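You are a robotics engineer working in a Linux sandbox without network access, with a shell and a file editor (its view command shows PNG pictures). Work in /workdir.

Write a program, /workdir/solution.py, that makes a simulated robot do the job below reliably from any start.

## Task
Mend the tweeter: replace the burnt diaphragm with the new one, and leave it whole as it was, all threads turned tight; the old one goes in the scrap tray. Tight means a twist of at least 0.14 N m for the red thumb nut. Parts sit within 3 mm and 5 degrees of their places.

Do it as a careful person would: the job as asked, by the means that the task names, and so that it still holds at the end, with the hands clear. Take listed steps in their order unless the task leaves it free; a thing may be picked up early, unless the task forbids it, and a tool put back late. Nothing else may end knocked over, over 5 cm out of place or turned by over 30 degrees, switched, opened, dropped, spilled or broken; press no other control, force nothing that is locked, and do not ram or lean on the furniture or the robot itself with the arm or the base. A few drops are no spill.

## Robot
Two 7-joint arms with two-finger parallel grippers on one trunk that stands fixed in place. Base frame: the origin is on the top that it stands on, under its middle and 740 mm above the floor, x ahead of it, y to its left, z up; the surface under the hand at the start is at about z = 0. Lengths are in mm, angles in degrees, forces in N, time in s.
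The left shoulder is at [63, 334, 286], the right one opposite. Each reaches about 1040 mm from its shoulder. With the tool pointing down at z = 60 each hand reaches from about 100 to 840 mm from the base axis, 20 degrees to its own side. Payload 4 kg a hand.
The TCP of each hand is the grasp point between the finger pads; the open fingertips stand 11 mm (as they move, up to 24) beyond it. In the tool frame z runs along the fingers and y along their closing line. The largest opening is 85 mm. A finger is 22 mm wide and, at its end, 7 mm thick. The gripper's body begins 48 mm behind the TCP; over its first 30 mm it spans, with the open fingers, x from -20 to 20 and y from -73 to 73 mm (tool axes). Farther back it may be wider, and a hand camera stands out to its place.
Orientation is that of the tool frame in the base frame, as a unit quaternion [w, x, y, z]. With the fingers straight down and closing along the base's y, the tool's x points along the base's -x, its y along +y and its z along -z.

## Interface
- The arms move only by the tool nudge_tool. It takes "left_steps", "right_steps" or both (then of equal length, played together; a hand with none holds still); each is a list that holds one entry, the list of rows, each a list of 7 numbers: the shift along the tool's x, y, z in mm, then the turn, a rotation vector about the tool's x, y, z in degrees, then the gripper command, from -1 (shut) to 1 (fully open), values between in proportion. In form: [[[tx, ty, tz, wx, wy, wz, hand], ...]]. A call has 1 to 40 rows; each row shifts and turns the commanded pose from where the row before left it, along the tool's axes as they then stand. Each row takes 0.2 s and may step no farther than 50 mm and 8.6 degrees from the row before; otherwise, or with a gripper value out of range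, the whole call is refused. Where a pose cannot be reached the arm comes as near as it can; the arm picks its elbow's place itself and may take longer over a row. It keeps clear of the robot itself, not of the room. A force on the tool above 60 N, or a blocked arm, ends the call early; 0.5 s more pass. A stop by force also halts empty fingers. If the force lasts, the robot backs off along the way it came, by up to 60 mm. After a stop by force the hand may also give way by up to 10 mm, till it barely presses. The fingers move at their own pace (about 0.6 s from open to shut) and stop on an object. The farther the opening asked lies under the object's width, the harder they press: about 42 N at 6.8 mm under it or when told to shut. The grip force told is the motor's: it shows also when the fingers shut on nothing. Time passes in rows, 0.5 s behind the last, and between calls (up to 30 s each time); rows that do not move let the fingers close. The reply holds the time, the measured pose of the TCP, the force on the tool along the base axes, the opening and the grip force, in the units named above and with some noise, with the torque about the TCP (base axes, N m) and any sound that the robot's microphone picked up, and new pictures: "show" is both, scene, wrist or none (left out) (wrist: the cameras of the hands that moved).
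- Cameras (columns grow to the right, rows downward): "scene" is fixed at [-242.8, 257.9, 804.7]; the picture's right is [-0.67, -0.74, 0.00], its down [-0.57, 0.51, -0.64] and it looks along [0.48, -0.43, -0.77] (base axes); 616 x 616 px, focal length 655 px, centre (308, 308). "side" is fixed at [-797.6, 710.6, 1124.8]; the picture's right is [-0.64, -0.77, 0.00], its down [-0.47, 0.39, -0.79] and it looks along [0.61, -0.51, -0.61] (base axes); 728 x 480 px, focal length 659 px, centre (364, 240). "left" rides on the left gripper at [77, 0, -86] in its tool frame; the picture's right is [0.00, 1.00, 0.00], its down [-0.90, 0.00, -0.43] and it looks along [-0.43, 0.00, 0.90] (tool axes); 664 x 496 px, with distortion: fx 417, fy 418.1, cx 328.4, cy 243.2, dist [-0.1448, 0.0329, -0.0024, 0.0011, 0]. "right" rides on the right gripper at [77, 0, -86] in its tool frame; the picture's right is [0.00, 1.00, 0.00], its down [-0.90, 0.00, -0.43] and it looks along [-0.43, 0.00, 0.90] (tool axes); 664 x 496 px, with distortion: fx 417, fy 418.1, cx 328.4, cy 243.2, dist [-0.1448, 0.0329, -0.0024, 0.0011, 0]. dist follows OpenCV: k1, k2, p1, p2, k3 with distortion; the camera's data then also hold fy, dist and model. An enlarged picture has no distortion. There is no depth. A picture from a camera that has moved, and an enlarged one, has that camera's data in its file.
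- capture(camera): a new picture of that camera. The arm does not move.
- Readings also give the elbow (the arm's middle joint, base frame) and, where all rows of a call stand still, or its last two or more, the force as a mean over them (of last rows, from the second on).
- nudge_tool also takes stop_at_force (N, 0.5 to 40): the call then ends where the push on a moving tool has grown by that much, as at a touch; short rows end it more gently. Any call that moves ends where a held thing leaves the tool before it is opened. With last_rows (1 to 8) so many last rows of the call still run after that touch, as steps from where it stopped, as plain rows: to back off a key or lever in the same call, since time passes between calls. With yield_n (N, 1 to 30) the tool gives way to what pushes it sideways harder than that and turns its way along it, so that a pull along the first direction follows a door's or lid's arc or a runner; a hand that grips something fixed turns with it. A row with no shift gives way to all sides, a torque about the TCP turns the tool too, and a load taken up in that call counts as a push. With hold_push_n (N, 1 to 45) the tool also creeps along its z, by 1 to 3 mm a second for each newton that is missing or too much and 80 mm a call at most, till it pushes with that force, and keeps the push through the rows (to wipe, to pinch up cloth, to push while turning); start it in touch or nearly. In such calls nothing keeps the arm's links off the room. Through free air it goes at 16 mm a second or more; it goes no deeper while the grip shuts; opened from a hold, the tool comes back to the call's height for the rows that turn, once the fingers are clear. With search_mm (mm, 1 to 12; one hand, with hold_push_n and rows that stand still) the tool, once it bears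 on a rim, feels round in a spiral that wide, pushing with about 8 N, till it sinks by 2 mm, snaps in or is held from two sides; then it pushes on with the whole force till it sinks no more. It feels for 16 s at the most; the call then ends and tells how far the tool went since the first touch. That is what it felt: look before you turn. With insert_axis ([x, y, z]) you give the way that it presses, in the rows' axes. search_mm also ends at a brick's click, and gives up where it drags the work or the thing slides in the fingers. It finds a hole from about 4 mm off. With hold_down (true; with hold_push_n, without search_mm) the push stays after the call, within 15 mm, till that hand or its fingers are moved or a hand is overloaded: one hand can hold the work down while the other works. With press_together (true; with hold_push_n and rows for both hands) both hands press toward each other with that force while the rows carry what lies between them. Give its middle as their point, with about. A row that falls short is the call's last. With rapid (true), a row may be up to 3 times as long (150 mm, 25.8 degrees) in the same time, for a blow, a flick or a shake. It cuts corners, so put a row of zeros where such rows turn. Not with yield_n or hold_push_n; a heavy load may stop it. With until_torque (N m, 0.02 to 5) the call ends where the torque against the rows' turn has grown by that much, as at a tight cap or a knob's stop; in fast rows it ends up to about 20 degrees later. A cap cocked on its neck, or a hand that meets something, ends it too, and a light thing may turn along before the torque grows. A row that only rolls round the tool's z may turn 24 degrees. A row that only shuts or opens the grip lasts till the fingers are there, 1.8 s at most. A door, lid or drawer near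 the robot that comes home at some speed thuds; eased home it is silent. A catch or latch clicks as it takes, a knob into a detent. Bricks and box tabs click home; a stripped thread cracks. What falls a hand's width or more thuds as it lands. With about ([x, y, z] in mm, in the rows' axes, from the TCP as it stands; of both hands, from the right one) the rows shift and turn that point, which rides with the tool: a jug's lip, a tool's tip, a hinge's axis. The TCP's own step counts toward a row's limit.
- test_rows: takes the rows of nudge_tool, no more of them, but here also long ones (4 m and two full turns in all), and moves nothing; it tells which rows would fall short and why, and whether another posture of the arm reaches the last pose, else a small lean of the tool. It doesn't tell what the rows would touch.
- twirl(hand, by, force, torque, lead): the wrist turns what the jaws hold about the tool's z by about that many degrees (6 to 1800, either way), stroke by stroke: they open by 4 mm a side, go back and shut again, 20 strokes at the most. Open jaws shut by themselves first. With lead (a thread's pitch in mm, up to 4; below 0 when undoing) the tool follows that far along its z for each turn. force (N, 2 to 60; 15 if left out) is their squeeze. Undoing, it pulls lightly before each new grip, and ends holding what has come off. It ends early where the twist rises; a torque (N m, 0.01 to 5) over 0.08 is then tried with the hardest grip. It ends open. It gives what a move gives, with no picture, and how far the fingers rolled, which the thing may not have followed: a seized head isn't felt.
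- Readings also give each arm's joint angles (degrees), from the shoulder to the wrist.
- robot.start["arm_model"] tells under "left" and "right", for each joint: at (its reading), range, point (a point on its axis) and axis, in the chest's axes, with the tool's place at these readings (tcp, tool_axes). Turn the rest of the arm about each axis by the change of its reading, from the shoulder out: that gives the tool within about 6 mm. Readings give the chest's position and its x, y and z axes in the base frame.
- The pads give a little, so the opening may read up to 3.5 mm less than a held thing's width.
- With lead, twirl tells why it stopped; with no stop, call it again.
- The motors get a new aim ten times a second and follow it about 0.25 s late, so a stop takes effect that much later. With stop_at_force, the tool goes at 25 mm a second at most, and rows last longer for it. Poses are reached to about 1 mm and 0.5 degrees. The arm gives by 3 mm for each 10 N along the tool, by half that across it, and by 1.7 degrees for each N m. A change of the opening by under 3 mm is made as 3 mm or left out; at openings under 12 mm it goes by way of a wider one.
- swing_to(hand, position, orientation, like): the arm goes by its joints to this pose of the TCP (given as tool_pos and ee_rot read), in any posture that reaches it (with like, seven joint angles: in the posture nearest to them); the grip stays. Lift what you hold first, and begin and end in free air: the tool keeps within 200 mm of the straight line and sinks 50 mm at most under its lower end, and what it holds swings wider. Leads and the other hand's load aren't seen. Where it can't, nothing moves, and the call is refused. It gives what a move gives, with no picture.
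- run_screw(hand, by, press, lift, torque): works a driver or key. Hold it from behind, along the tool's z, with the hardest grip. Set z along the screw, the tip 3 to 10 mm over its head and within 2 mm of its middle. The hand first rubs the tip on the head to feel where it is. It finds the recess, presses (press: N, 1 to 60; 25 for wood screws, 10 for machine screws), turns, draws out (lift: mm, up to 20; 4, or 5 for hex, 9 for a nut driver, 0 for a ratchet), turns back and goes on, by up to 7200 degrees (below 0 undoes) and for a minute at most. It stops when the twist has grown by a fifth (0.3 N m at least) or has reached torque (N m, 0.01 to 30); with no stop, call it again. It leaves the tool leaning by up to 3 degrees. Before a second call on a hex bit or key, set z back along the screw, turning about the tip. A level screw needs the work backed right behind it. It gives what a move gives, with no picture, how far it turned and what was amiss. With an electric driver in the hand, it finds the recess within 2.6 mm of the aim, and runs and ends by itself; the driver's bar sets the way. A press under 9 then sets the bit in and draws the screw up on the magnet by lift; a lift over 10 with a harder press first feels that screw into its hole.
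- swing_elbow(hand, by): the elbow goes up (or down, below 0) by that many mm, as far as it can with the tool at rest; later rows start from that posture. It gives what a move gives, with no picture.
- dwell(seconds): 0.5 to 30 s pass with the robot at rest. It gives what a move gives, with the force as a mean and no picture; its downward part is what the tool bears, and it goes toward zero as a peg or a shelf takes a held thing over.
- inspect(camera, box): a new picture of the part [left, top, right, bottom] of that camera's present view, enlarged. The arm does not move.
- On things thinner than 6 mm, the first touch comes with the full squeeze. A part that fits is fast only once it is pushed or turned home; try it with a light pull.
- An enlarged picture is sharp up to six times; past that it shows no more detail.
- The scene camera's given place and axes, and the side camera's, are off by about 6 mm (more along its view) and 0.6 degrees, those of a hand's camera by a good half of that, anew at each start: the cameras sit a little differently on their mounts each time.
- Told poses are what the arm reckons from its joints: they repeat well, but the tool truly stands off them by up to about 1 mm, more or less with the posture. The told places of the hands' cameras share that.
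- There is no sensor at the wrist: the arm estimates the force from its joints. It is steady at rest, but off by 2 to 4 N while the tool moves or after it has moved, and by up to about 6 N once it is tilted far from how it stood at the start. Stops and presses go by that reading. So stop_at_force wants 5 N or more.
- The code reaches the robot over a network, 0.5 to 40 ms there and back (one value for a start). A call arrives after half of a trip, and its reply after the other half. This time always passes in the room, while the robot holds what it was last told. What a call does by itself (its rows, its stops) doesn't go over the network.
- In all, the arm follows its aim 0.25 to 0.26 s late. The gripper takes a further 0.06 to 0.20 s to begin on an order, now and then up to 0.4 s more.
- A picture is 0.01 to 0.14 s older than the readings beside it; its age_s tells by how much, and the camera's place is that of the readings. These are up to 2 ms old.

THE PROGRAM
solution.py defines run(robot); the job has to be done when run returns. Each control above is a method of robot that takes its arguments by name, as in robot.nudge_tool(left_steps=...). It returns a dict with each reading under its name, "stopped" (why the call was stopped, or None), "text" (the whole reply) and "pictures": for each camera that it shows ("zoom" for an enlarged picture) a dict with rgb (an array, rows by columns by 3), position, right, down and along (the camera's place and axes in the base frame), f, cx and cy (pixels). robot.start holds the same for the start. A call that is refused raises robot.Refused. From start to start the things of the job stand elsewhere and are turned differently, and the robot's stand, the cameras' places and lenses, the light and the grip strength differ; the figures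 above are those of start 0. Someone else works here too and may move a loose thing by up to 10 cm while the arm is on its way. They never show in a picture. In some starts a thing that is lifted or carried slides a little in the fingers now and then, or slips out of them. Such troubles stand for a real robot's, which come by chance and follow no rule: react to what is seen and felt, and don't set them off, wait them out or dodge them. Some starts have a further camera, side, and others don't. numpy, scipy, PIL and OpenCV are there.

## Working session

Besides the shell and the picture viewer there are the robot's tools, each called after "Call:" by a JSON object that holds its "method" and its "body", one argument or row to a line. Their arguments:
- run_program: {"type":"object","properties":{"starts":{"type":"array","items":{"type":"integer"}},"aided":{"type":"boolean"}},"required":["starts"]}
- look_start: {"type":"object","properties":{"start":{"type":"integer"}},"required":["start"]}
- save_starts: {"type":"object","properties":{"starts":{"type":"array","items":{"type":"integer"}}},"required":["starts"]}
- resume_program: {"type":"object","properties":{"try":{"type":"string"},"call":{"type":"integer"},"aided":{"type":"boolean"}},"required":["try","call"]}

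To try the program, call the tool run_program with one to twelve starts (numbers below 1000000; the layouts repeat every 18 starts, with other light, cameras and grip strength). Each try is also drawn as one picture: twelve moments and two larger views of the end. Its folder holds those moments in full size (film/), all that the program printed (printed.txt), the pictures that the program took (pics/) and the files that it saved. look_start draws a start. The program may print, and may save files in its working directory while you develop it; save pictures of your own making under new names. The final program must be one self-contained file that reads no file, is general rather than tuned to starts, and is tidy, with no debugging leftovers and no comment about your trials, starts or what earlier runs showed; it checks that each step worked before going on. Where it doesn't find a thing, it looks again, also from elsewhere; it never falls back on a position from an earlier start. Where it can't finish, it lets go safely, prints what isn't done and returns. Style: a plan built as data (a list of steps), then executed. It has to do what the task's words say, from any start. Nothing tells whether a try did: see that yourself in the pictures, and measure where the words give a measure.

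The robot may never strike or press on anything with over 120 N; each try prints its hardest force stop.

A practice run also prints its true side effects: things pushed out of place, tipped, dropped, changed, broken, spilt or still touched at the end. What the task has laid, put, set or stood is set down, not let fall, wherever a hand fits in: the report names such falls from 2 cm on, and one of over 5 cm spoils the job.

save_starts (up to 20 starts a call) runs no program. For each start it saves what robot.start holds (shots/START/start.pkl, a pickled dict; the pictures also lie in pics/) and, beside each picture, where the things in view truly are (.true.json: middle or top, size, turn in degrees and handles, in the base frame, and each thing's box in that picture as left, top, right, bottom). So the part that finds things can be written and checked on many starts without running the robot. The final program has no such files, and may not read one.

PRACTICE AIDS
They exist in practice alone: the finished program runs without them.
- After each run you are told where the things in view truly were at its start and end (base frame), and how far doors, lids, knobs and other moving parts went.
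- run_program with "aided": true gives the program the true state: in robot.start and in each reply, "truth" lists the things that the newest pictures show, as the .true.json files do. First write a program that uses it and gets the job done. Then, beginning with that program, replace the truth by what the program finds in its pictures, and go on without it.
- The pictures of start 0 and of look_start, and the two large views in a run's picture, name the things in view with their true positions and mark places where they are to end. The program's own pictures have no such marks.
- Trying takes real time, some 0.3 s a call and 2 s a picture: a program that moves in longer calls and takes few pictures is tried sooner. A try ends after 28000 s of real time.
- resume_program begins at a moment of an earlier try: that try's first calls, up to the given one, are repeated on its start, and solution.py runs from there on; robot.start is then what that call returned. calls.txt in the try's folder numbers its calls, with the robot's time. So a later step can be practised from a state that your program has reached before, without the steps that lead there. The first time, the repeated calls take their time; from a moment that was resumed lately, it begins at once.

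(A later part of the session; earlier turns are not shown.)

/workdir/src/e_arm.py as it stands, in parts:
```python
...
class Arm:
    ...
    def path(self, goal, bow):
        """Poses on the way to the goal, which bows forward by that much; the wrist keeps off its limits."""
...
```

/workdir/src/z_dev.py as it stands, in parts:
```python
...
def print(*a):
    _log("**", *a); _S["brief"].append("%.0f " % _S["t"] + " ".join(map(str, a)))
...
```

Call:
{"method": "run_program", "body": {
  "starts": [202,203,204,205,206,207,208,209,210,211,212,213]
}}

```text
start 202: the program ran to its end; ended at 785 s after 420 calls; force stops 0; side effects: none; picture: runs/015_start202/film.png
truly, at the start (base frame, mm): tweeter magnet middle [212.0, -113.0, 43.0], turned -36.0 degrees; new diaphragm middle [309.0, -390.0, 18.0], turned -112.0 degrees; tweeter cover middle [212.0, -113.0, 75.0], turned -36.0 degrees; red thumb nut middle [252.0, -142.0, 85.0], turned -36.0 degrees; red thumb nut middle [173.0, -84.0, 85.0], turned -36.0 degrees; scrap tray top [267.0, 125.0, 4.0], turned -104.0 degrees; tweeter leaflet middle [522.0, -132.0, 133.0], turned -90.0 degrees; spares board middle [277.0, -361.0, 4.0], turned -70.0 degrees; scrap tray middle [267.0, 125.0, 15.0], turned -104.0 degrees; teal t-shirt middle [380.0, -582.0, 48.0], its own corners (two of the hem, then the upper outer ends) [[372.0, -488.0, 7.0], [400.0, -592.0, 6.0], [251.0, -501.0, 16.0], [440.0, -513.0, 5.0]], the middle of its top edge [348.0, -692.0, 9.0], 12% lying open; cable reeler supply drum middle [980.0, 130.0, 290.0], turned to 0.0 degrees (shut 0.0, open 360.0)
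truly, at the end (base frame, mm): tweeter magnet middle [212.0, -112.0, 43.0], turned -36.0 degrees; new diaphragm middle [212.0, -112.0, 59.0], turned -66.0 degrees; tweeter cover middle [212.0, -112.0, 75.0], turned -36.0 degrees; red thumb nut middle [252.0, -141.0, 85.0], turned 175.0 degrees; red thumb nut middle [173.0, -83.0, 85.0], turned 153.0 degrees; burnt diaphragm middle [269.0, 125.0, 14.0], turned -44.0 degrees; scrap tray top [267.0, 125.0, 4.0], turned -104.0 degrees; scrap tray middle [267.0, 125.0, 15.0], turned -104.0 degrees; blue shorts middle [103.0, -593.0, 90.0], its own corners (two of the hem, then the upper outer ends) [[123.0, -549.0, 67.0], [-26.0, -567.0, 25.0], [-7.0, -662.0, 33.0], [136.0, -669.0, 24.0]], the middle of its top edge [35.0, -605.0, 40.0], 18% lying open; tweeter leaflet middle [522.0, -132.0, 133.0], turned -90.0 degrees; beige shorts middle [100.0, -584.0, 30.0], its own corners (two of the hem, then the upper outer ends) [[109.0, -538.0, 5.0], [-23.0, -548.0, 5.0], [-20.0, -652.0, 9.0], [129.0, -677.0, 6.0]], the middle of its top edge [23.0, -604.0, 5.0], 18% lying open; teal t-shirt middle [380.0, -582.0, 48.0], its own corners (two of the hem, then the upper outer ends) [[372.0, -488.0, 7.0], [400.0, -592.0, 6.0], [251.0, -501.0, 16.0], [440.0, -513.0, 5.0]], the middle of its top edge [348.0, -692.0, 9.0], 12% lying open
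truly, parts that move: cable reeler supply drum turns from 0 (shut) to 360 (open) degrees: 0 at the start, 0 to 0 on the way, 0 at the end
1. find the tweeter
2. find the scrap tray
3. have the new diaphragm within reach
4. take off the first nut
5. take off the second nut
6. take off the cover
7. take off the clamp ring
8. put the burnt diaphragm in the scrap tray
9. seat the new diaphragm
10. put the clamp ring back
11. put the cover back
12. screw the first nut tight
13. screw the second nut tight
14. see that the burnt diaphragm is still in the tray
15. draw the hand back
The tweeter is mended.

start 203: the program ran to its end; ended at 874 s after 462 calls; force stops 0; side effects: none; picture: runs/015_start203/film.png
truly, at the start (base frame, mm): tweeter magnet middle [457.0, -64.0, 43.0], turned -73.0 degrees; new diaphragm middle [660.0, -24.0, 15.0], turned 118.0 degrees; tweeter cover middle [457.0, -64.0, 75.0], turned -73.0 degrees; red thumb nut middle [472.0, -111.0, 85.0], turned -73.0 degrees; red thumb nut middle [442.0, -17.0, 85.0], turned -73.0 degrees; scrap tray top [167.0, -122.0, 4.0], turned -29.0 degrees; tweeter leaflet middle [367.0, 190.0, 133.0], turned -7.0 degrees; spares board middle [654.0, -109.0, 4.0], turned 9.0 degrees
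truly, at the end (base frame, mm): tweeter magnet middle [456.0, -64.0, 43.0], turned -73.0 degrees; new diaphragm middle [456.0, -64.0, 59.0], turned -163.0 degrees; tweeter cover middle [456.0, -63.0, 75.0], turned -74.0 degrees; red thumb nut middle [470.0, -111.0, 85.0], turned 144.0 degrees; red thumb nut middle [442.0, -17.0, 85.0], turned 121.0 degrees; burnt diaphragm middle [167.0, -122.0, 14.0], turned -119.0 degrees; scrap tray top [167.0, -121.0, 4.0], turned -29.0 degrees; cable reeler supply drum middle [220.0, 630.0, 290.0], turned to 0.0 degrees (shut 0.0, open 360.0); tweeter leaflet middle [367.0, 190.0, 133.0], turned -7.0 degrees; cable reeler crank middle [656.0, 630.0, 302.0], turned to 0.0 degrees (shut 0.0, open 360.0); scrap tray middle [167.0, -121.0, 15.0], turned -29.0 degrees; spares board middle [654.0, -109.0, 4.0], turned 9.0 degrees
truly, parts that move: cable reeler supply drum turns from 0 (shut) to 360 (open) degrees: 0 at the start, 0 to 0 on the way, 0 at the end; cable reeler crank turns from 0 (shut) to 360 (open) degrees: 0 at the start, 0 to 0 on the way, 0 at the end
1. find the tweeter
2. find the scrap tray
3. have the new diaphragm within reach
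4. take off the first nut
5. take off the second nut
6. take off the cover
7. take off the clamp ring
8. put the burnt diaphragm in the scrap tray
9. seat the new diaphragm
10. put the clamp ring back
11. put the cover back
  the cover slipped out of the fingers
12. screw the first nut tight
13. screw the second nut tight
14. see that the burnt diaphragm is still in the tray
15. draw the hand back
The tweeter is mended.

start 204: the program ran to its end; ended at 917 s after 540 calls; force stops 0; side effects: none; picture: runs/015_start204/film.png
truly, at the start (base frame, mm): tweeter magnet middle [190.0, -61.0, 43.0], turned -71.0 degrees; new diaphragm middle [297.0, -334.0, 18.0], turned -59.0 degrees; tweeter cover middle [190.0, -61.0, 75.0], turned -71.0 degrees; red thumb nut middle [206.0, -107.0, 85.0], turned -71.0 degrees; red thumb nut middle [174.0, -14.0, 85.0], turned -71.0 degrees; scrap tray top [183.0, 170.0, 4.0], turned -78.0 degrees; tweeter leaflet middle [533.0, -18.0, 133.0], turned -80.0 degrees; spares board middle [277.0, -270.0, 4.0], turned -52.0 degrees; scrap tray middle [183.0, 170.0, 15.0], turned -78.0 degrees; teal t-shirt middle [381.0, -582.0, 48.0], its own corners (two of the hem, then the upper outer ends) [[373.0, -488.0, 7.0], [400.0, -592.0, 6.0], [252.0, -501.0, 16.0], [440.0, -513.0, 5.0]], the middle of its top edge [349.0, -692.0, 9.0], 12% lying open
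truly, at the end (base frame, mm): tweeter magnet middle [191.0, -60.0, 43.0], turned -71.0 degrees; new diaphragm middle [191.0, -61.0, 60.0], turned -61.0 degrees; tweeter cover middle [191.0, -61.0, 75.0], turned -71.0 degrees; red thumb nut middle [207.0, -107.0, 85.0], turned 163.0 degrees; red thumb nut middle [175.0, -14.0, 85.0], turned 98.0 degrees; burnt diaphragm middle [188.0, 155.0, 14.0], turned -52.0 degrees; scrap tray top [184.0, 169.0, 4.0], turned -78.0 degrees; scrap tray middle [184.0, 169.0, 15.0], turned -78.0 degrees; blue shorts middle [103.0, -593.0, 90.0], its own corners (two of the hem, then the upper outer ends) [[123.0, -549.0, 67.0], [-26.0, -567.0, 25.0], [-7.0, -662.0, 33.0], [136.0, -669.0, 24.0]], the middle of its top edge [35.0, -605.0, 40.0], 18% lying open; tweeter leaflet middle [533.0, -18.0, 133.0], turned -80.0 degrees; beige shorts middle [101.0, -583.0, 30.0], its own corners (two of the hem, then the upper outer ends) [[109.0, -538.0, 5.0], [-22.0, -548.0, 5.0], [-20.0, -652.0, 9.0], [129.0, -677.0, 6.0]], the middle of its top edge [23.0, -604.0, 5.0], 18% lying open; teal t-shirt middle [381.0, -582.0, 48.0], its own corners (two of the hem, then the upper outer ends) [[373.0, -488.0, 7.0], [400.0, -592.0, 6.0], [252.0, -501.0, 16.0], [440.0, -513.0, 5.0]], the middle of its top edge [349.0, -692.0, 9.0], 12% lying open; spares board middle [277.0, -270.0, 4.0], turned -52.0 degrees
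1. find the tweeter
2. find the scrap tray
3. have the new diaphragm within reach
4. take off the first nut
5. take off the second nut
6. take off the cover
7. take off the clamp ring
8. put the burnt diaphragm in the scrap tray
9. seat the new diaphragm
10. put the clamp ring back
  the clamp ring doesn't go into its seat
11. put the cover back
12. screw the first nut tight
13. screw the second nut tight
14. see that the burnt diaphragm is still in the tray
15. draw the hand back
The tweeter is mended.

start 205: the program ran to its end; ended at 981 s after 530 calls; force stops 0; side effects: none; picture: runs/015_start205/film.png
truly, at the start (base frame, mm): tweeter magnet middle [173.0, -149.0, 43.0], turned -80.0 degrees; new diaphragm middle [189.0, -396.0, 14.0], turned -16.0 degrees; tweeter cover middle [173.0, -149.0, 75.0], turned -80.0 degrees; red thumb nut middle [182.0, -197.0, 85.0], turned -80.0 degrees; red thumb nut middle [165.0, -100.0, 85.0], turned -80.0 degrees; scrap tray top [264.0, 143.0, 4.0], turned -101.0 degrees; tweeter leaflet middle [557.0, -77.0, 133.0], turned -102.0 degrees; teal t-shirt middle [380.0, -582.0, 48.0], its own corners (two of the hem, then the upper outer ends) [[372.0, -488.0, 7.0], [400.0, -592.0, 6.0], [251.0, -501.0, 16.0], [440.0, -513.0, 5.0]], the middle of its top edge [348.0, -692.0, 9.0], 12% lying open; spares board middle [264.0, -332.0, 4.0], turned -94.0 degrees; blue shorts middle [103.0, -593.0, 90.0], its own corners (two of the hem, then the upper outer ends) [[123.0, -549.0, 67.0], [-26.0, -567.0, 25.0], [-7.0, -662.0, 33.0], [136.0, -669.0, 24.0]], the middle of its top edge [35.0, -605.0, 40.0], 18% lying open; scrap tray middle [264.0, 143.0, 15.0], turned -101.0 degrees
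truly, at the end (base frame, mm): tweeter magnet middle [174.0, -148.0, 43.0], turned -80.0 degrees; new diaphragm middle [174.0, -148.0, 60.0], turned 31.0 degrees; tweeter cover middle [174.0, -148.0, 75.0], turned -81.0 degrees; red thumb nut middle [182.0, -196.0, 85.0], turned 134.0 degrees; red thumb nut middle [166.0, -100.0, 85.0], turned 54.0 degrees; burnt diaphragm middle [266.0, 143.0, 14.0], turned -43.0 degrees; scrap tray top [264.0, 143.0, 4.0], turned -101.0 degrees; blue shorts middle [103.0, -593.0, 90.0], its own corners (two of the hem, then the upper outer ends) [[123.0, -549.0, 67.0], [-26.0, -567.0, 25.0], [-7.0, -662.0, 33.0], [136.0, -669.0, 24.0]], the middle of its top edge [35.0, -605.0, 40.0], 18% lying open; scrap tray middle [264.0, 143.0, 15.0], turned -101.0 degrees; spares board middle [264.0, -332.0, 4.0], turned -94.0 degrees; beige shorts middle [100.0, -584.0, 30.0], its own corners (two of the hem, then the upper outer ends) [[109.0, -538.0, 5.0], [-23.0, -548.0, 5.0], [-20.0, -652.0, 9.0], [129.0, -677.0, 6.0]], the middle of its top edge [23.0, -604.0, 5.0], 18% lying open; teal t-shirt middle [380.0, -582.0, 48.0], its own corners (two of the hem, then the upper outer ends) [[372.0, -488.0, 7.0], [400.0, -592.0, 6.0], [251.0, -501.0, 16.0], [440.0, -513.0, 5.0]], the middle of its top edge [348.0, -692.0, 9.0], 12% lying open
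1. find the tweeter
2. find the scrap tray
3. have the new diaphragm within reach
4. take off the first nut
5. take off the second nut
6. take off the cover
7. take off the clamp ring
8. put the burnt diaphragm in the scrap tray
9. seat the new diaphragm
10. put the clamp ring back
11. put the cover back
12. screw the first nut tight
  the first nut slipped out of the fingers
  the first nut slipped out of the fingers
13. screw the second nut tight
14. see that the burnt diaphragm is still in the tray
15. draw the hand back
The tweeter is mended.

start 206: the program ran to its end; ended at 804 s after 437 calls; force stops 0; side effects: none; picture: runs/015_start206/film.png
truly, at the start (base frame, mm): tweeter magnet middle [170.0, -95.0, 43.0], turned -112.0 degrees; new diaphragm middle [316.0, -264.0, 14.0], turned -95.0 degrees; tweeter cover middle [170.0, -95.0, 75.0], turned -112.0 degrees; red thumb nut middle [152.0, -141.0, 85.0], turned -112.0 degrees; red thumb nut middle [188.0, -50.0, 85.0], turned -112.0 degrees; scrap tray top [230.0, 129.0, 4.0], turned -77.0 degrees; tweeter leaflet middle [522.0, -27.0, 133.0], turned -85.0 degrees; spares board middle [252.0, -347.0, 4.0], turned -77.0 degrees; teal t-shirt middle [381.0, -582.0, 48.0], its own corners (two of the hem, then the upper outer ends) [[373.0, -488.0, 7.0], [400.0, -592.0, 6.0], [252.0, -501.0, 16.0], [440.0, -513.0, 5.0]], the middle of its top edge [349.0, -692.0, 9.0], 12% lying open; scrap tray middle [230.0, 129.0, 15.0], turned -77.0 degrees
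truly, at the end (base frame, mm): tweeter magnet middle [170.0, -95.0, 43.0], turned -112.0 degrees; new diaphragm middle [170.0, -95.0, 59.0], turned -142.0 degrees; tweeter cover middle [170.0, -95.0, 75.0], turned -112.0 degrees; red thumb nut middle [152.0, -141.0, 85.0], turned 101.0 degrees; red thumb nut middle [189.0, -50.0, 85.0], turned 73.0 degrees; burnt diaphragm middle [232.0, 130.0, 14.0], turned -50.0 degrees; scrap tray top [230.0, 129.0, 4.0], turned -77.0 degrees; scrap tray middle [230.0, 129.0, 15.0], turned -77.0 degrees; blue shorts middle [103.0, -593.0, 90.0], its own corners (two of the hem, then the upper outer ends) [[123.0, -549.0, 67.0], [-26.0, -567.0, 25.0], [-7.0, -662.0, 33.0], [136.0, -669.0, 24.0]], the middle of its top edge [35.0, -605.0, 40.0], 18% lying open; tweeter leaflet middle [522.0, -27.0, 133.0], turned -85.0 degrees; beige shorts middle [101.0, -583.0, 30.0], its own corners (two of the hem, then the upper outer ends) [[109.0, -538.0, 5.0], [-22.0, -548.0, 5.0], [-20.0, -652.0, 9.0], [129.0, -677.0, 6.0]], the middle of its top edge [23.0, -604.0, 5.0], 18% lying open; teal t-shirt middle [381.0, -582.0, 48.0], its own corners (two of the hem, then the upper outer ends) [[373.0, -488.0, 7.0], [400.0, -592.0, 6.0], [252.0, -501.0, 16.0], [440.0, -513.0, 5.0]], the middle of its top edge [349.0, -692.0, 9.0], 12% lying open
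1. find the tweeter
2. find the scrap tray
3. have the new diaphragm within reach
4. take off the first nut
5. take off the second nut
6. take off the cover
7. take off the clamp ring
8. put the burnt diaphragm in the scrap tray
9. seat the new diaphragm
10. put the clamp ring back
11. put the cover back
12. screw the first nut tight
13. screw the second nut tight
  the second nut slipped out of the fingers
14. see that the burnt diaphragm is still in the tray
15. draw the hand back
The tweeter is mended.

start 207: the program ran to its end; ended at 830 s after 429 calls; force stops 0; side effects: none; picture: runs/015_start207/film.png
truly, at the start (base frame, mm): tweeter magnet middle [197.0, -17.0, 43.0], turned -97.0 degrees; new diaphragm middle [239.0, -302.0, 18.0], turned 110.0 degrees; tweeter cover middle [197.0, -17.0, 75.0], turned -97.0 degrees; red thumb nut middle [191.0, -65.0, 85.0], turned -97.0 degrees; red thumb nut middle [203.0, 32.0, 85.0], turned -97.0 degrees; scrap tray top [202.0, 163.0, 4.0], turned -105.0 degrees; tweeter leaflet middle [536.0, 32.0, 133.0], turned -102.0 degrees; spares board middle [283.0, -274.0, 4.0], turned -79.0 degrees; scrap tray middle [202.0, 163.0, 15.0], turned -105.0 degrees
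truly, at the end (base frame, mm): tweeter magnet middle [196.0, -17.0, 43.0], turned -96.0 degrees; tweeter cover middle [197.0, -17.0, 75.0], turned -97.0 degrees; red thumb nut middle [191.0, -65.0, 85.0], turned 108.0 degrees; red thumb nut middle [202.0, 32.0, 85.0], turned 89.0 degrees; burnt diaphragm middle [202.0, 161.0, 14.0], turned -49.0 degrees; scrap tray top [202.0, 163.0, 4.0], turned -105.0 degrees; scrap tray middle [202.0, 163.0, 15.0], turned -105.0 degrees; blue shorts middle [103.0, -593.0, 90.0], its own corners (two of the hem, then the upper outer ends) [[123.0, -549.0, 67.0], [-26.0, -567.0, 25.0], [-7.0, -662.0, 33.0], [136.0, -669.0, 24.0]], the middle of its top edge [35.0, -605.0, 40.0], 18% lying open; tweeter leaflet middle [536.0, 32.0, 133.0], turned -102.0 degrees; beige shorts middle [100.0, -584.0, 30.0], its own corners (two of the hem, then the upper outer ends) [[109.0, -538.0, 5.0], [-23.0, -548.0, 5.0], [-20.0, -652.0, 9.0], [129.0, -677.0, 6.0]], the middle of its top edge [23.0, -604.0, 5.0], 18% lying open; teal t-shirt middle [380.0, -582.0, 48.0], its own corners (two of the hem, then the upper outer ends) [[372.0, -488.0, 7.0], [400.0, -592.0, 6.0], [251.0, -501.0, 16.0], [440.0, -513.0, 5.0]], the middle of its top edge [348.0, -692.0, 9.0], 12% lying open
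1. find the tweeter
2. find the scrap tray
3. have the new diaphragm within reach
4. take off the first nut
5. take off the second nut
6. take off the cover
7. take off the clamp ring
8. put the burnt diaphragm in the scrap tray
9. seat the new diaphragm
10. put the clamp ring back
11. put the cover back
  the jaws did not close on the cover
12. screw the first nut tight
13. screw the second nut tight
14. see that the burnt diaphragm is still in the tray
15. draw the hand back
The tweeter is mended.

start 208: the program ran to its end; ended at 777 s after 406 calls; force stops 0; side effects: none; picture: runs/015_start208/film.png
truly, at the start (base frame, mm): tweeter magnet middle [213.0, -110.0, 43.0], turned -67.0 degrees; new diaphragm middle [328.0, -268.0, 15.0], turned 0.0 degrees; tweeter cover middle [213.0, -110.0, 75.0], turned -67.0 degrees; red thumb nut middle [232.0, -155.0, 85.0], turned -67.0 degrees; red thumb nut middle [195.0, -64.0, 85.0], turned -67.0 degrees; scrap tray top [277.0, 136.0, 4.0], turned -88.0 degrees; tweeter leaflet middle [560.0, -73.0, 133.0], turned -104.0 degrees; teal t-shirt middle [381.0, -582.0, 48.0], its own corners (two of the hem, then the upper outer ends) [[373.0, -488.0, 7.0], [400.0, -592.0, 6.0], [252.0, -501.0, 16.0], [440.0, -513.0, 5.0]], the middle of its top edge [349.0, -692.0, 9.0], 12% lying open; spares board middle [255.0, -307.0, 4.0], turned -79.0 degrees; scrap tray middle [277.0, 136.0, 15.0], turned -88.0 degrees; cable reeler supply drum middle [980.0, 130.0, 290.0], turned to 0.0 degrees (shut 0.0, open 360.0)
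truly, at the end (base frame, mm): tweeter magnet middle [213.0, -110.0, 43.0], turned -67.0 degrees; new diaphragm middle [213.0, -110.0, 59.0], turned -3.0 degrees; tweeter cover middle [214.0, -111.0, 75.0], turned -67.0 degrees; red thumb nut middle [232.0, -155.0, 85.0], turned 153.0 degrees; red thumb nut middle [194.0, -65.0, 85.0], turned 120.0 degrees; burnt diaphragm middle [277.0, 134.0, 14.0], turned -49.0 degrees; scrap tray top [277.0, 136.0, 4.0], turned -88.0 degrees; blue shorts middle [103.0, -593.0, 90.0], its own corners (two of the hem, then the upper outer ends) [[123.0, -549.0, 67.0], [-26.0, -567.0, 25.0], [-7.0, -662.0, 33.0], [136.0, -669.0, 24.0]], the middle of its top edge [35.0, -605.0, 40.0], 18% lying open; scrap tray middle [277.0, 136.0, 15.0], turned -88.0 degrees; spares board middle [255.0, -307.0, 4.0], turned -79.0 degrees; beige shorts middle [101.0, -583.0, 30.0], its own corners (two of the hem, then the upper outer ends) [[109.0, -538.0, 5.0], [-22.0, -548.0, 5.0], [-20.0, -652.0, 9.0], [129.0, -677.0, 6.0]], the middle of its top edge [23.0, -604.0, 5.0], 18% lying open; teal t-shirt middle [381.0, -582.0, 48.0], its own corners (two of the hem, then the upper outer ends) [[373.0, -488.0, 7.0], [400.0, -592.0, 6.0], [252.0, -501.0, 16.0], [440.0, -513.0, 5.0]], the middle of its top edge [349.0, -692.0, 9.0], 12% lying open; tweeter leaflet middle [560.0, -73.0, 133.0], turned -104.0 degrees
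truly, parts that move: cable reeler supply drum turns from 0 (shut) to 360 (open) degrees: 0 at the start, 0 to 0 on the way, 0 at the end
1. find the tweeter
2. find the scrap tray
3. have the new diaphragm within reach
4. take off the first nut
5. take off the second nut
6. take off the cover
7. take off the clamp ring
8. put the burnt diaphragm in the scrap tray
9. seat the new diaphragm
10. put the clamp ring back
11. put the cover back
12. screw the first nut tight
13. screw the second nut tight
14. see that the burnt diaphragm is still in the tray
15. draw the hand back
The tweeter is mended.

start 209: the program ran to its end; ended at 738 s after 406 calls; force stops 0; side effects: none; picture: runs/015_start209/film.png
truly, at the start (base frame, mm): tweeter magnet middle [429.0, -95.0, 43.0], turned -59.0 degrees; new diaphragm middle [598.0, -71.0, 16.0], turned 10.0 degrees; tweeter cover middle [429.0, -95.0, 75.0], turned -59.0 degrees; red thumb nut middle [455.0, -137.0, 85.0], turned -59.0 degrees; red thumb nut middle [404.0, -53.0, 85.0], turned -59.0 degrees; scrap tray top [232.0, -83.0, 4.0], turned -2.0 degrees; tweeter leaflet middle [451.0, 162.0, 133.0], turned -18.0 degrees; spares board middle [653.0, -143.0, 4.0], turned -21.0 degrees; scrap tray middle [232.0, -83.0, 15.0], turned -2.0 degrees
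truly, at the end (base frame, mm): tweeter magnet middle [430.0, -95.0, 43.0], turned -58.0 degrees; new diaphragm middle [429.0, -95.0, 60.0], turned 107.0 degrees; tweeter cover middle [430.0, -94.0, 75.0], turned -59.0 degrees; red thumb nut middle [455.0, -137.0, 85.0], turned 145.0 degrees; red thumb nut middle [404.0, -53.0, 85.0], turned 131.0 degrees; burnt diaphragm middle [232.0, -82.0, 14.0], turned -124.0 degrees; scrap tray top [232.0, -83.0, 4.0], turned -2.0 degrees; cable reeler supply drum middle [220.0, 630.0, 290.0], turned to 0.0 degrees (shut 0.0, open 360.0); scrap tray middle [232.0, -83.0, 15.0], turned -2.0 degrees; tweeter leaflet middle [451.0, 162.0, 133.0], turned -18.0 degrees; cable reeler crank middle [656.0, 630.0, 302.0], turned to 0.0 degrees (shut 0.0, open 360.0); spares board middle [653.0, -143.0, 4.0], turned -21.0 degrees
truly, parts that move: cable reeler supply drum turns from 0 (shut) to 360 (open) degrees: 0 at the start, 0 to 0 on the way, 0 at the end; cable reeler crank turns from 0 (shut) to 360 (open) degrees: 0 at the start, 0 to 0 on the way, 0 at the end
1. find the tweeter
2. find the scrap tray
3. have the new diaphragm within reach
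4. take off the first nut
5. take off the second nut
6. take off the cover
7. take off the clamp ring
8. put the burnt diaphragm in the scrap tray
9. seat the new diaphragm
10. put the clamp ring back
11. put the cover back
12. screw the first nut tight
13. screw the second nut tight
14. see that the burnt diaphragm is still in the tray
15. draw the hand back
The tweeter is mended.

start 210: the program ran to its end; ended at 839 s after 442 calls; force stops 0; side effects: none; picture: runs/015_start210/film.png
truly, at the start (base frame, mm): tweeter magnet middle [234.0, -159.0, 43.0], turned -104.0 degrees; new diaphragm middle [237.0, -382.0, 18.0], turned -11.0 degrees; tweeter cover middle [234.0, -159.0, 75.0], turned -104.0 degrees; red thumb nut middle [223.0, -207.0, 85.0], turned -104.0 degrees; red thumb nut middle [246.0, -111.0, 85.0], turned -104.0 degrees; scrap tray top [277.0, 154.0, 4.0], turned -68.0 degrees; teal t-shirt middle [381.0, -582.0, 48.0], its own corners (two of the hem, then the upper outer ends) [[373.0, -488.0, 7.0], [400.0, -592.0, 6.0], [252.0, -501.0, 16.0], [440.0, -513.0, 5.0]], the middle of its top edge [349.0, -692.0, 9.0], 12% lying open; tweeter leaflet middle [507.0, -35.0, 133.0], turned -83.0 degrees; spares board middle [262.0, -340.0, 4.0], turned -93.0 degrees; scrap tray middle [277.0, 154.0, 15.0], turned -68.0 degrees
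truly, at the end (base frame, mm): tweeter magnet middle [234.0, -159.0, 43.0], turned -104.0 degrees; new diaphragm middle [235.0, -158.0, 59.0], turned -39.0 degrees; tweeter cover middle [234.0, -158.0, 75.0], turned -104.0 degrees; red thumb nut middle [223.0, -206.0, 85.0], turned 103.0 degrees; red thumb nut middle [246.0, -111.0, 85.0], turned 92.0 degrees; burnt diaphragm middle [278.0, 157.0, 14.0], turned -39.0 degrees; scrap tray top [277.0, 154.0, 4.0], turned -68.0 degrees; blue shorts middle [103.0, -593.0, 90.0], its own corners (two of the hem, then the upper outer ends) [[123.0, -549.0, 67.0], [-26.0, -567.0, 25.0], [-7.0, -662.0, 33.0], [136.0, -669.0, 24.0]], the middle of its top edge [35.0, -605.0, 40.0], 18% lying open; tweeter leaflet middle [507.0, -35.0, 133.0], turned -83.0 degrees; spares board middle [262.0, -340.0, 4.0], turned -93.0 degrees; scrap tray middle [277.0, 154.0, 15.0], turned -68.0 degrees; beige shorts middle [101.0, -583.0, 30.0], its own corners (two of the hem, then the upper outer ends) [[109.0, -538.0, 5.0], [-22.0, -548.0, 5.0], [-20.0, -652.0, 9.0], [129.0, -677.0, 6.0]], the middle of its top edge [23.0, -604.0, 5.0], 18% lying open; teal t-shirt middle [381.0, -582.0, 48.0], its own corners (two of the hem, then the upper outer ends) [[373.0, -488.0, 7.0], [400.0, -592.0, 6.0], [252.0, -501.0, 16.0], [440.0, -513.0, 5.0]], the middle of its top edge [349.0, -692.0, 9.0], 12% lying open
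1. find the tweeter
2. find the scrap tray
3. have the new diaphragm within reach
4. take off the first nut
5. take off the second nut
6. take off the cover
7. take off the clamp ring
8. put the burnt diaphragm in the scrap tray
9. seat the new diaphragm
10. put the clamp ring back
11. put the cover back
12. screw the first nut tight
13. screw the second nut tight
14. see that the burnt diaphragm is still in the tray
15. draw the hand back
The tweeter is mended.

start 211: the program ran to its end; ended at 783 s after 406 calls; force stops 0; side effects: none; picture: runs/015_start211/film.png
truly, at the start (base frame, mm): tweeter magnet middle [479.0, -47.0, 43.0], turned 31.0 degrees; new diaphragm middle [716.0, -148.0, 18.0], turned 58.0 degrees; tweeter cover middle [479.0, -47.0, 75.0], turned 31.0 degrees; red thumb nut middle [521.0, -22.0, 85.0], turned 31.0 degrees; red thumb nut middle [437.0, -72.0, 85.0], turned 31.0 degrees; scrap tray top [188.0, -107.0, 4.0], turned 3.0 degrees; tweeter leaflet middle [411.0, 202.0, 133.0], turned 16.0 degrees; spares board middle [670.0, -95.0, 4.0], turned 0.0 degrees; scrap tray middle [188.0, -107.0, 15.0], turned 3.0 degrees
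truly, at the end (base frame, mm): tweeter magnet middle [479.0, -46.0, 43.0], turned 30.0 degrees; new diaphragm middle [479.0, -46.0, 60.0], turned 75.0 degrees; tweeter cover middle [479.0, -46.0, 75.0], turned 29.0 degrees; red thumb nut middle [522.0, -22.0, 85.0], turned -145.0 degrees; red thumb nut middle [437.0, -71.0, 85.0], turned -115.0 degrees; burnt diaphragm middle [188.0, -106.0, 14.0], turned 66.0 degrees; scrap tray top [188.0, -107.0, 4.0], turned 3.0 degrees; cable reeler supply drum middle [220.0, 630.0, 290.0], turned to 0.0 degrees (shut 0.0, open 360.0); tweeter leaflet middle [411.0, 202.0, 133.0], turned 16.0 degrees; scrap tray middle [188.0, -107.0, 15.0], turned 3.0 degrees; spares board middle [670.0, -95.0, 4.0], turned 0.0 degrees
truly, parts that move: cable reeler supply drum turns from 0 (shut) to 360 (open) degrees: 0 at the start, 0 to 0 on the way, 0 at the end
1. find the tweeter
2. find the scrap tray
3. have the new diaphragm within reach
4. take off the first nut
5. take off the second nut
6. take off the cover
7. take off the clamp ring
8. put the burnt diaphragm in the scrap tray
9. seat the new diaphragm
10. put the clamp ring back
11. put the cover back
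12. screw the first nut tight
13. screw the second nut tight
14. see that the burnt diaphragm is still in the tray
15. draw the hand back
The tweeter is mended.

start 212: the program ran to its end; ended at 803 s after 429 calls; force stops 0; side effects: none; picture: runs/015_start212/film.png
truly, at the start (base frame, mm): tweeter magnet middle [177.0, -24.0, 43.0], turned -97.0 degrees; new diaphragm middle [286.0, -308.0, 18.0], turned 113.0 degrees; tweeter cover middle [177.0, -24.0, 75.0], turned -97.0 degrees; red thumb nut middle [171.0, -72.0, 85.0], turned -97.0 degrees; red thumb nut middle [183.0, 25.0, 85.0], turned -97.0 degrees; scrap tray top [251.0, 144.0, 4.0], turned -92.0 degrees; tweeter leaflet middle [520.0, -73.0, 133.0], turned -80.0 degrees; spares board middle [279.0, -358.0, 4.0], turned -85.0 degrees; scrap tray middle [251.0, 144.0, 15.0], turned -92.0 degrees
truly, at the end (base frame, mm): tweeter magnet middle [177.0, -24.0, 43.0], turned -98.0 degrees; new diaphragm middle [177.0, -24.0, 59.0], turned 84.0 degrees; tweeter cover middle [176.0, -24.0, 75.0], turned -98.0 degrees; red thumb nut middle [171.0, -72.0, 85.0], turned 105.0 degrees; red thumb nut middle [183.0, 25.0, 85.0], turned 84.0 degrees; burnt diaphragm middle [252.0, 143.0, 14.0], turned -44.0 degrees; scrap tray top [251.0, 144.0, 4.0], turned -92.0 degrees; scrap tray middle [251.0, 144.0, 15.0], turned -92.0 degrees; blue shorts middle [103.0, -593.0, 90.0], its own corners (two of the hem, then the upper outer ends) [[123.0, -549.0, 67.0], [-26.0, -567.0, 25.0], [-7.0, -662.0, 33.0], [136.0, -669.0, 24.0]], the middle of its top edge [35.0, -605.0, 40.0], 18% lying open; tweeter leaflet middle [520.0, -73.0, 133.0], turned -80.0 degrees; beige shorts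 middle [100.0, -584.0, 30.0], its own corners (two of the hem, then the upper outer ends) [[109.0, -538.0, 5.0], [-23.0, -548.0, 5.0], [-20.0, -652.0, 9.0], [129.0, -677.0, 6.0]], the middle of its top edge [23.0, -604.0, 5.0], 18% lying open; teal t-shirt middle [380.0, -582.0, 48.0], its own corners (two of the hem, then the upper outer ends) [[372.0, -488.0, 7.0], [400.0, -592.0, 6.0], [251.0, -501.0, 16.0], [440.0, -513.0, 5.0]], the middle of its top edge [348.0, -692.0, 9.0], 12% lying open
1. find the tweeter
2. find the scrap tray
3. have the new diaphragm within reach
4. take off the first nut
5. take off the second nut
6. take off the cover
7. take off the clamp ring
8. put the burnt diaphragm in the scrap tray
9. seat the new diaphragm
10. put the clamp ring back
  the jaws did not close on the clamp ring
11. put the cover back
12. screw the first nut tight
13. screw the second nut tight
14. see that the burnt diaphragm is still in the tray
15. draw the hand back
The tweeter is mended.

start 213: the program ran to its end; ended at 763 s after 406 calls; force stops 0; side effects: none; picture: runs/015_start213/film.png
truly, at the start (base frame, mm): tweeter magnet middle [418.0, -40.0, 43.0], turned 37.0 degrees; new diaphragm middle [614.0, -19.0, 15.0], turned -167.0 degrees; tweeter cover middle [418.0, -40.0, 75.0], turned 37.0 degrees; red thumb nut middle [458.0, -11.0, 85.0], turned 37.0 degrees; red thumb nut middle [379.0, -70.0, 85.0], turned 37.0 degrees; scrap tray top [187.0, -113.0, 4.0], turned -25.0 degrees; tweeter leaflet middle [404.0, 166.0, 133.0], turned 0.0 degrees; scrap tray middle [187.0, -113.0, 15.0], turned -25.0 degrees
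truly, at the end (base frame, mm): tweeter magnet middle [417.0, -40.0, 43.0], turned 36.0 degrees; new diaphragm middle [418.0, -40.0, 60.0], turned -159.0 degrees; tweeter cover middle [417.0, -39.0, 75.0], turned 36.0 degrees; red thumb nut middle [457.0, -11.0, 85.0], turned -137.0 degrees; red thumb nut middle [378.0, -69.0, 85.0], turned -116.0 degrees; burnt diaphragm middle [192.0, -100.0, 14.0], turned 60.0 degrees; scrap tray top [187.0, -113.0, 4.0], turned -25.0 degrees; cable reeler supply drum middle [220.0, 630.0, 290.0], turned to 0.0 degrees (shut 0.0, open 360.0); tweeter leaflet middle [404.0, 166.0, 133.0], turned 0.0 degrees; scrap tray middle [187.0, -113.0, 15.0], turned -25.0 degrees; cable reeler crank middle [656.0, 630.0, 302.0], turned to 0.0 degrees (shut 0.0, open 360.0)
truly, parts that move: cable reeler supply drum turns from 0 (shut) to 360 (open) degrees: 0 at the start, 0 to 0 on the way, 0 at the end; cable reeler crank turns from 0 (shut) to 360 (open) degrees: 0 at the start, 0 to 0 on the way, 0 at the end
1. find the tweeter
2. find the scrap tray
3. have the new diaphragm within reach
4. take off the first nut
5. take off the second nut
6. take off the cover
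7. take off the clamp ring
8. put the burnt diaphragm in the scrap tray
9. seat the new diaphragm
10. put the clamp ring back
11. put the cover back
12. screw the first nut tight
13. screw the second nut tight
14. see that the burnt diaphragm is still in the tray
15. draw the hand back
The tweeter is mended.
```

```bash
cd /workdir; ls runs/015_start207 runs/015_start207/pics | head -80; head -30 runs/015_start207/calls.txt | cut -c1-250; for s in 202 203 204 205 206 207 208 209 210 211 212 213; do echo $s $(grep -c twirl runs/015_start$s/calls.txt); done
```

```text
runs/015_start207:
calls.txt
film
film.png
pics
printed.txt
solution.py

runs/015_start207/pics:
000_left.json
000_left.png
000_right.json
000_right.png
000_scene.json
000_scene.png
000_side.json
000_side.png
001_scene.json
001_scene.png
002_side.json
002_side.png
011_left.json
011_left.png
015_left.json
015_left.png
016_zoom.json
016_zoom.png
017_left.json
017_left.png
020_zoom.json
020_zoom.png
021_left.json
021_left.png
025_zoom.json
025_zoom.png
026_left.json
026_left.png
029_zoom.json
029_zoom.png
030_left.json
030_left.png
032_scene.json
032_scene.png
033_side.json
033_side.png
037_left.json
037_left.png
038_scene.json
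038_scene.png
039_side.json
039_side.png
043_left.json
043_left.png
047_zoom.json
047_zoom.png
050_zoom.json
050_zoom.png
054_zoom.json
054_zoom.png
113_zoom.json
113_zoom.png
116_zoom.json
116_zoom.png
170_zoom.json
170_zoom.png
173_zoom.json
173_zoom.png
185_zoom.json
185_zoom.png
188_zoom.json
188_zoom.png
200_zoom.json
200_zoom.png
203_zoom.json
203_zoom.png
211_left.json
211_left.png
218_zoom.json
218_zoom.png
222_zoom.json
1 0.1 s capture
2 0.1 s capture
3 1.2 s nudge_tool
4 9.0 s swing_to
5 9.8 s nudge_tool
6 17.0 s swing_to
7 17.0 s test_rows
8 19.9 s nudge_tool
9 20.0 s capture
10 20.1 s test_rows
11 22.9 s nudge_tool
12 22.9 s capture
13 22.9 s inspect
14 23.8 s capture
15 24.1 s test_rows
16 26.2 s nudge_tool
17 26.2 s inspect
18 26.5 s capture
19 26.8 s test_rows
20 29.4 s nudge_tool
21 29.4 s inspect
22 29.7 s capture
23 30.0 s test_rows
24 34.3 s nudge_tool
25 34.3 s inspect
26 34.6 s capture
27 34.7 s capture
28 34.7 s capture
29 36.5 s test_rows
30 42.3 s nudge_tool
202 4
203 4
204 4
205 4
206 4
207 4
208 4
209 4
210 4
211 4
212 4
213 4
```

View /workdir/runs/015_start207/film.png

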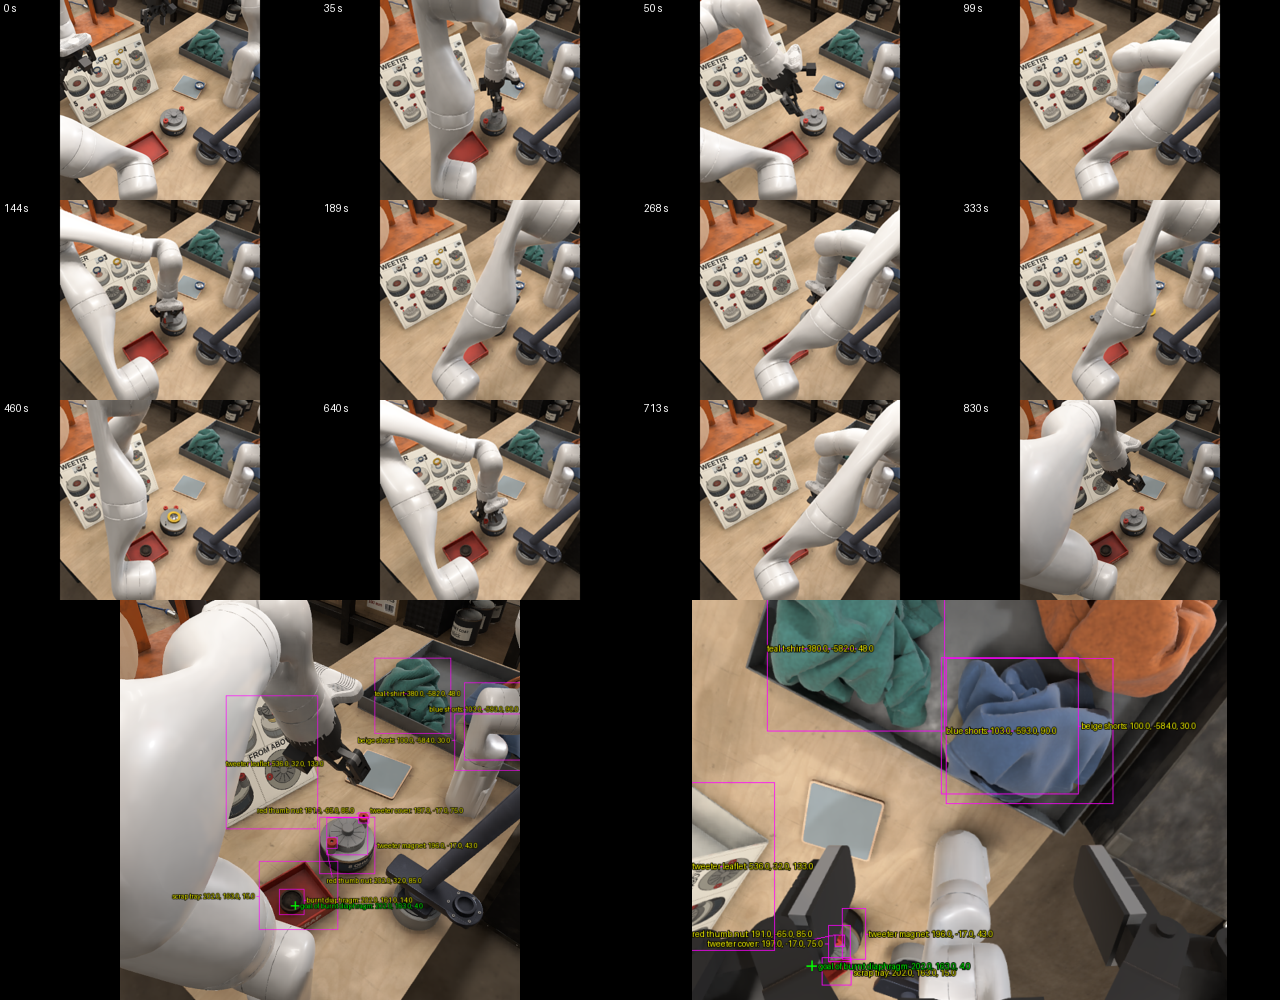

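```bash
cd /workdir; cat > w/sheet.py <<'EOF'
import sys,glob,os,cv2,numpy as np
run=sys.argv[1]; lo=int(sys.argv[2]); hi=int(sys.argv[3]); w=int(os.environ.get('S',240)); cols=1440//w
fs=[f for f in sorted(glob.glob(f'/workdir/runs/{run}/pics/*.png')) if lo<=int(os.path.basename(f)[:3])<=hi and ('zoom' in f or os.environ.get('ALL'))]
ims=[]
for f in fs:
    im=cv2.resize(cv2.imread(f),(w,w*3//4),interpolation=cv2.INTER_AREA); cv2.putText(im,os.path.basename(f)[:-4],(3,14),0,0.5,(0,255,0),1); ims.append(im)
while len(ims)%cols: ims.append(np.zeros_like(ims[0]))
cv2.imwrite(sys.argv[4] if len(sys.argv)>4 else '/workdir/w/sheet.png',np.vstack([np.hstack(ims[i:i+cols]) for i in range(0,len(ims),cols)]))
print(len(fs))
EOF
python3 w/sheet.py 015_start207 215 999 w/s207.png; python3 w/sheet.py 015_start212 215 999 w/s212.png; python3 w/sheet.py 015_start205 260 999 w/s205.png;  python3 w/sheet.py 015_start204 215 999 w/s204.png
```

```text
33
33
42
51
```

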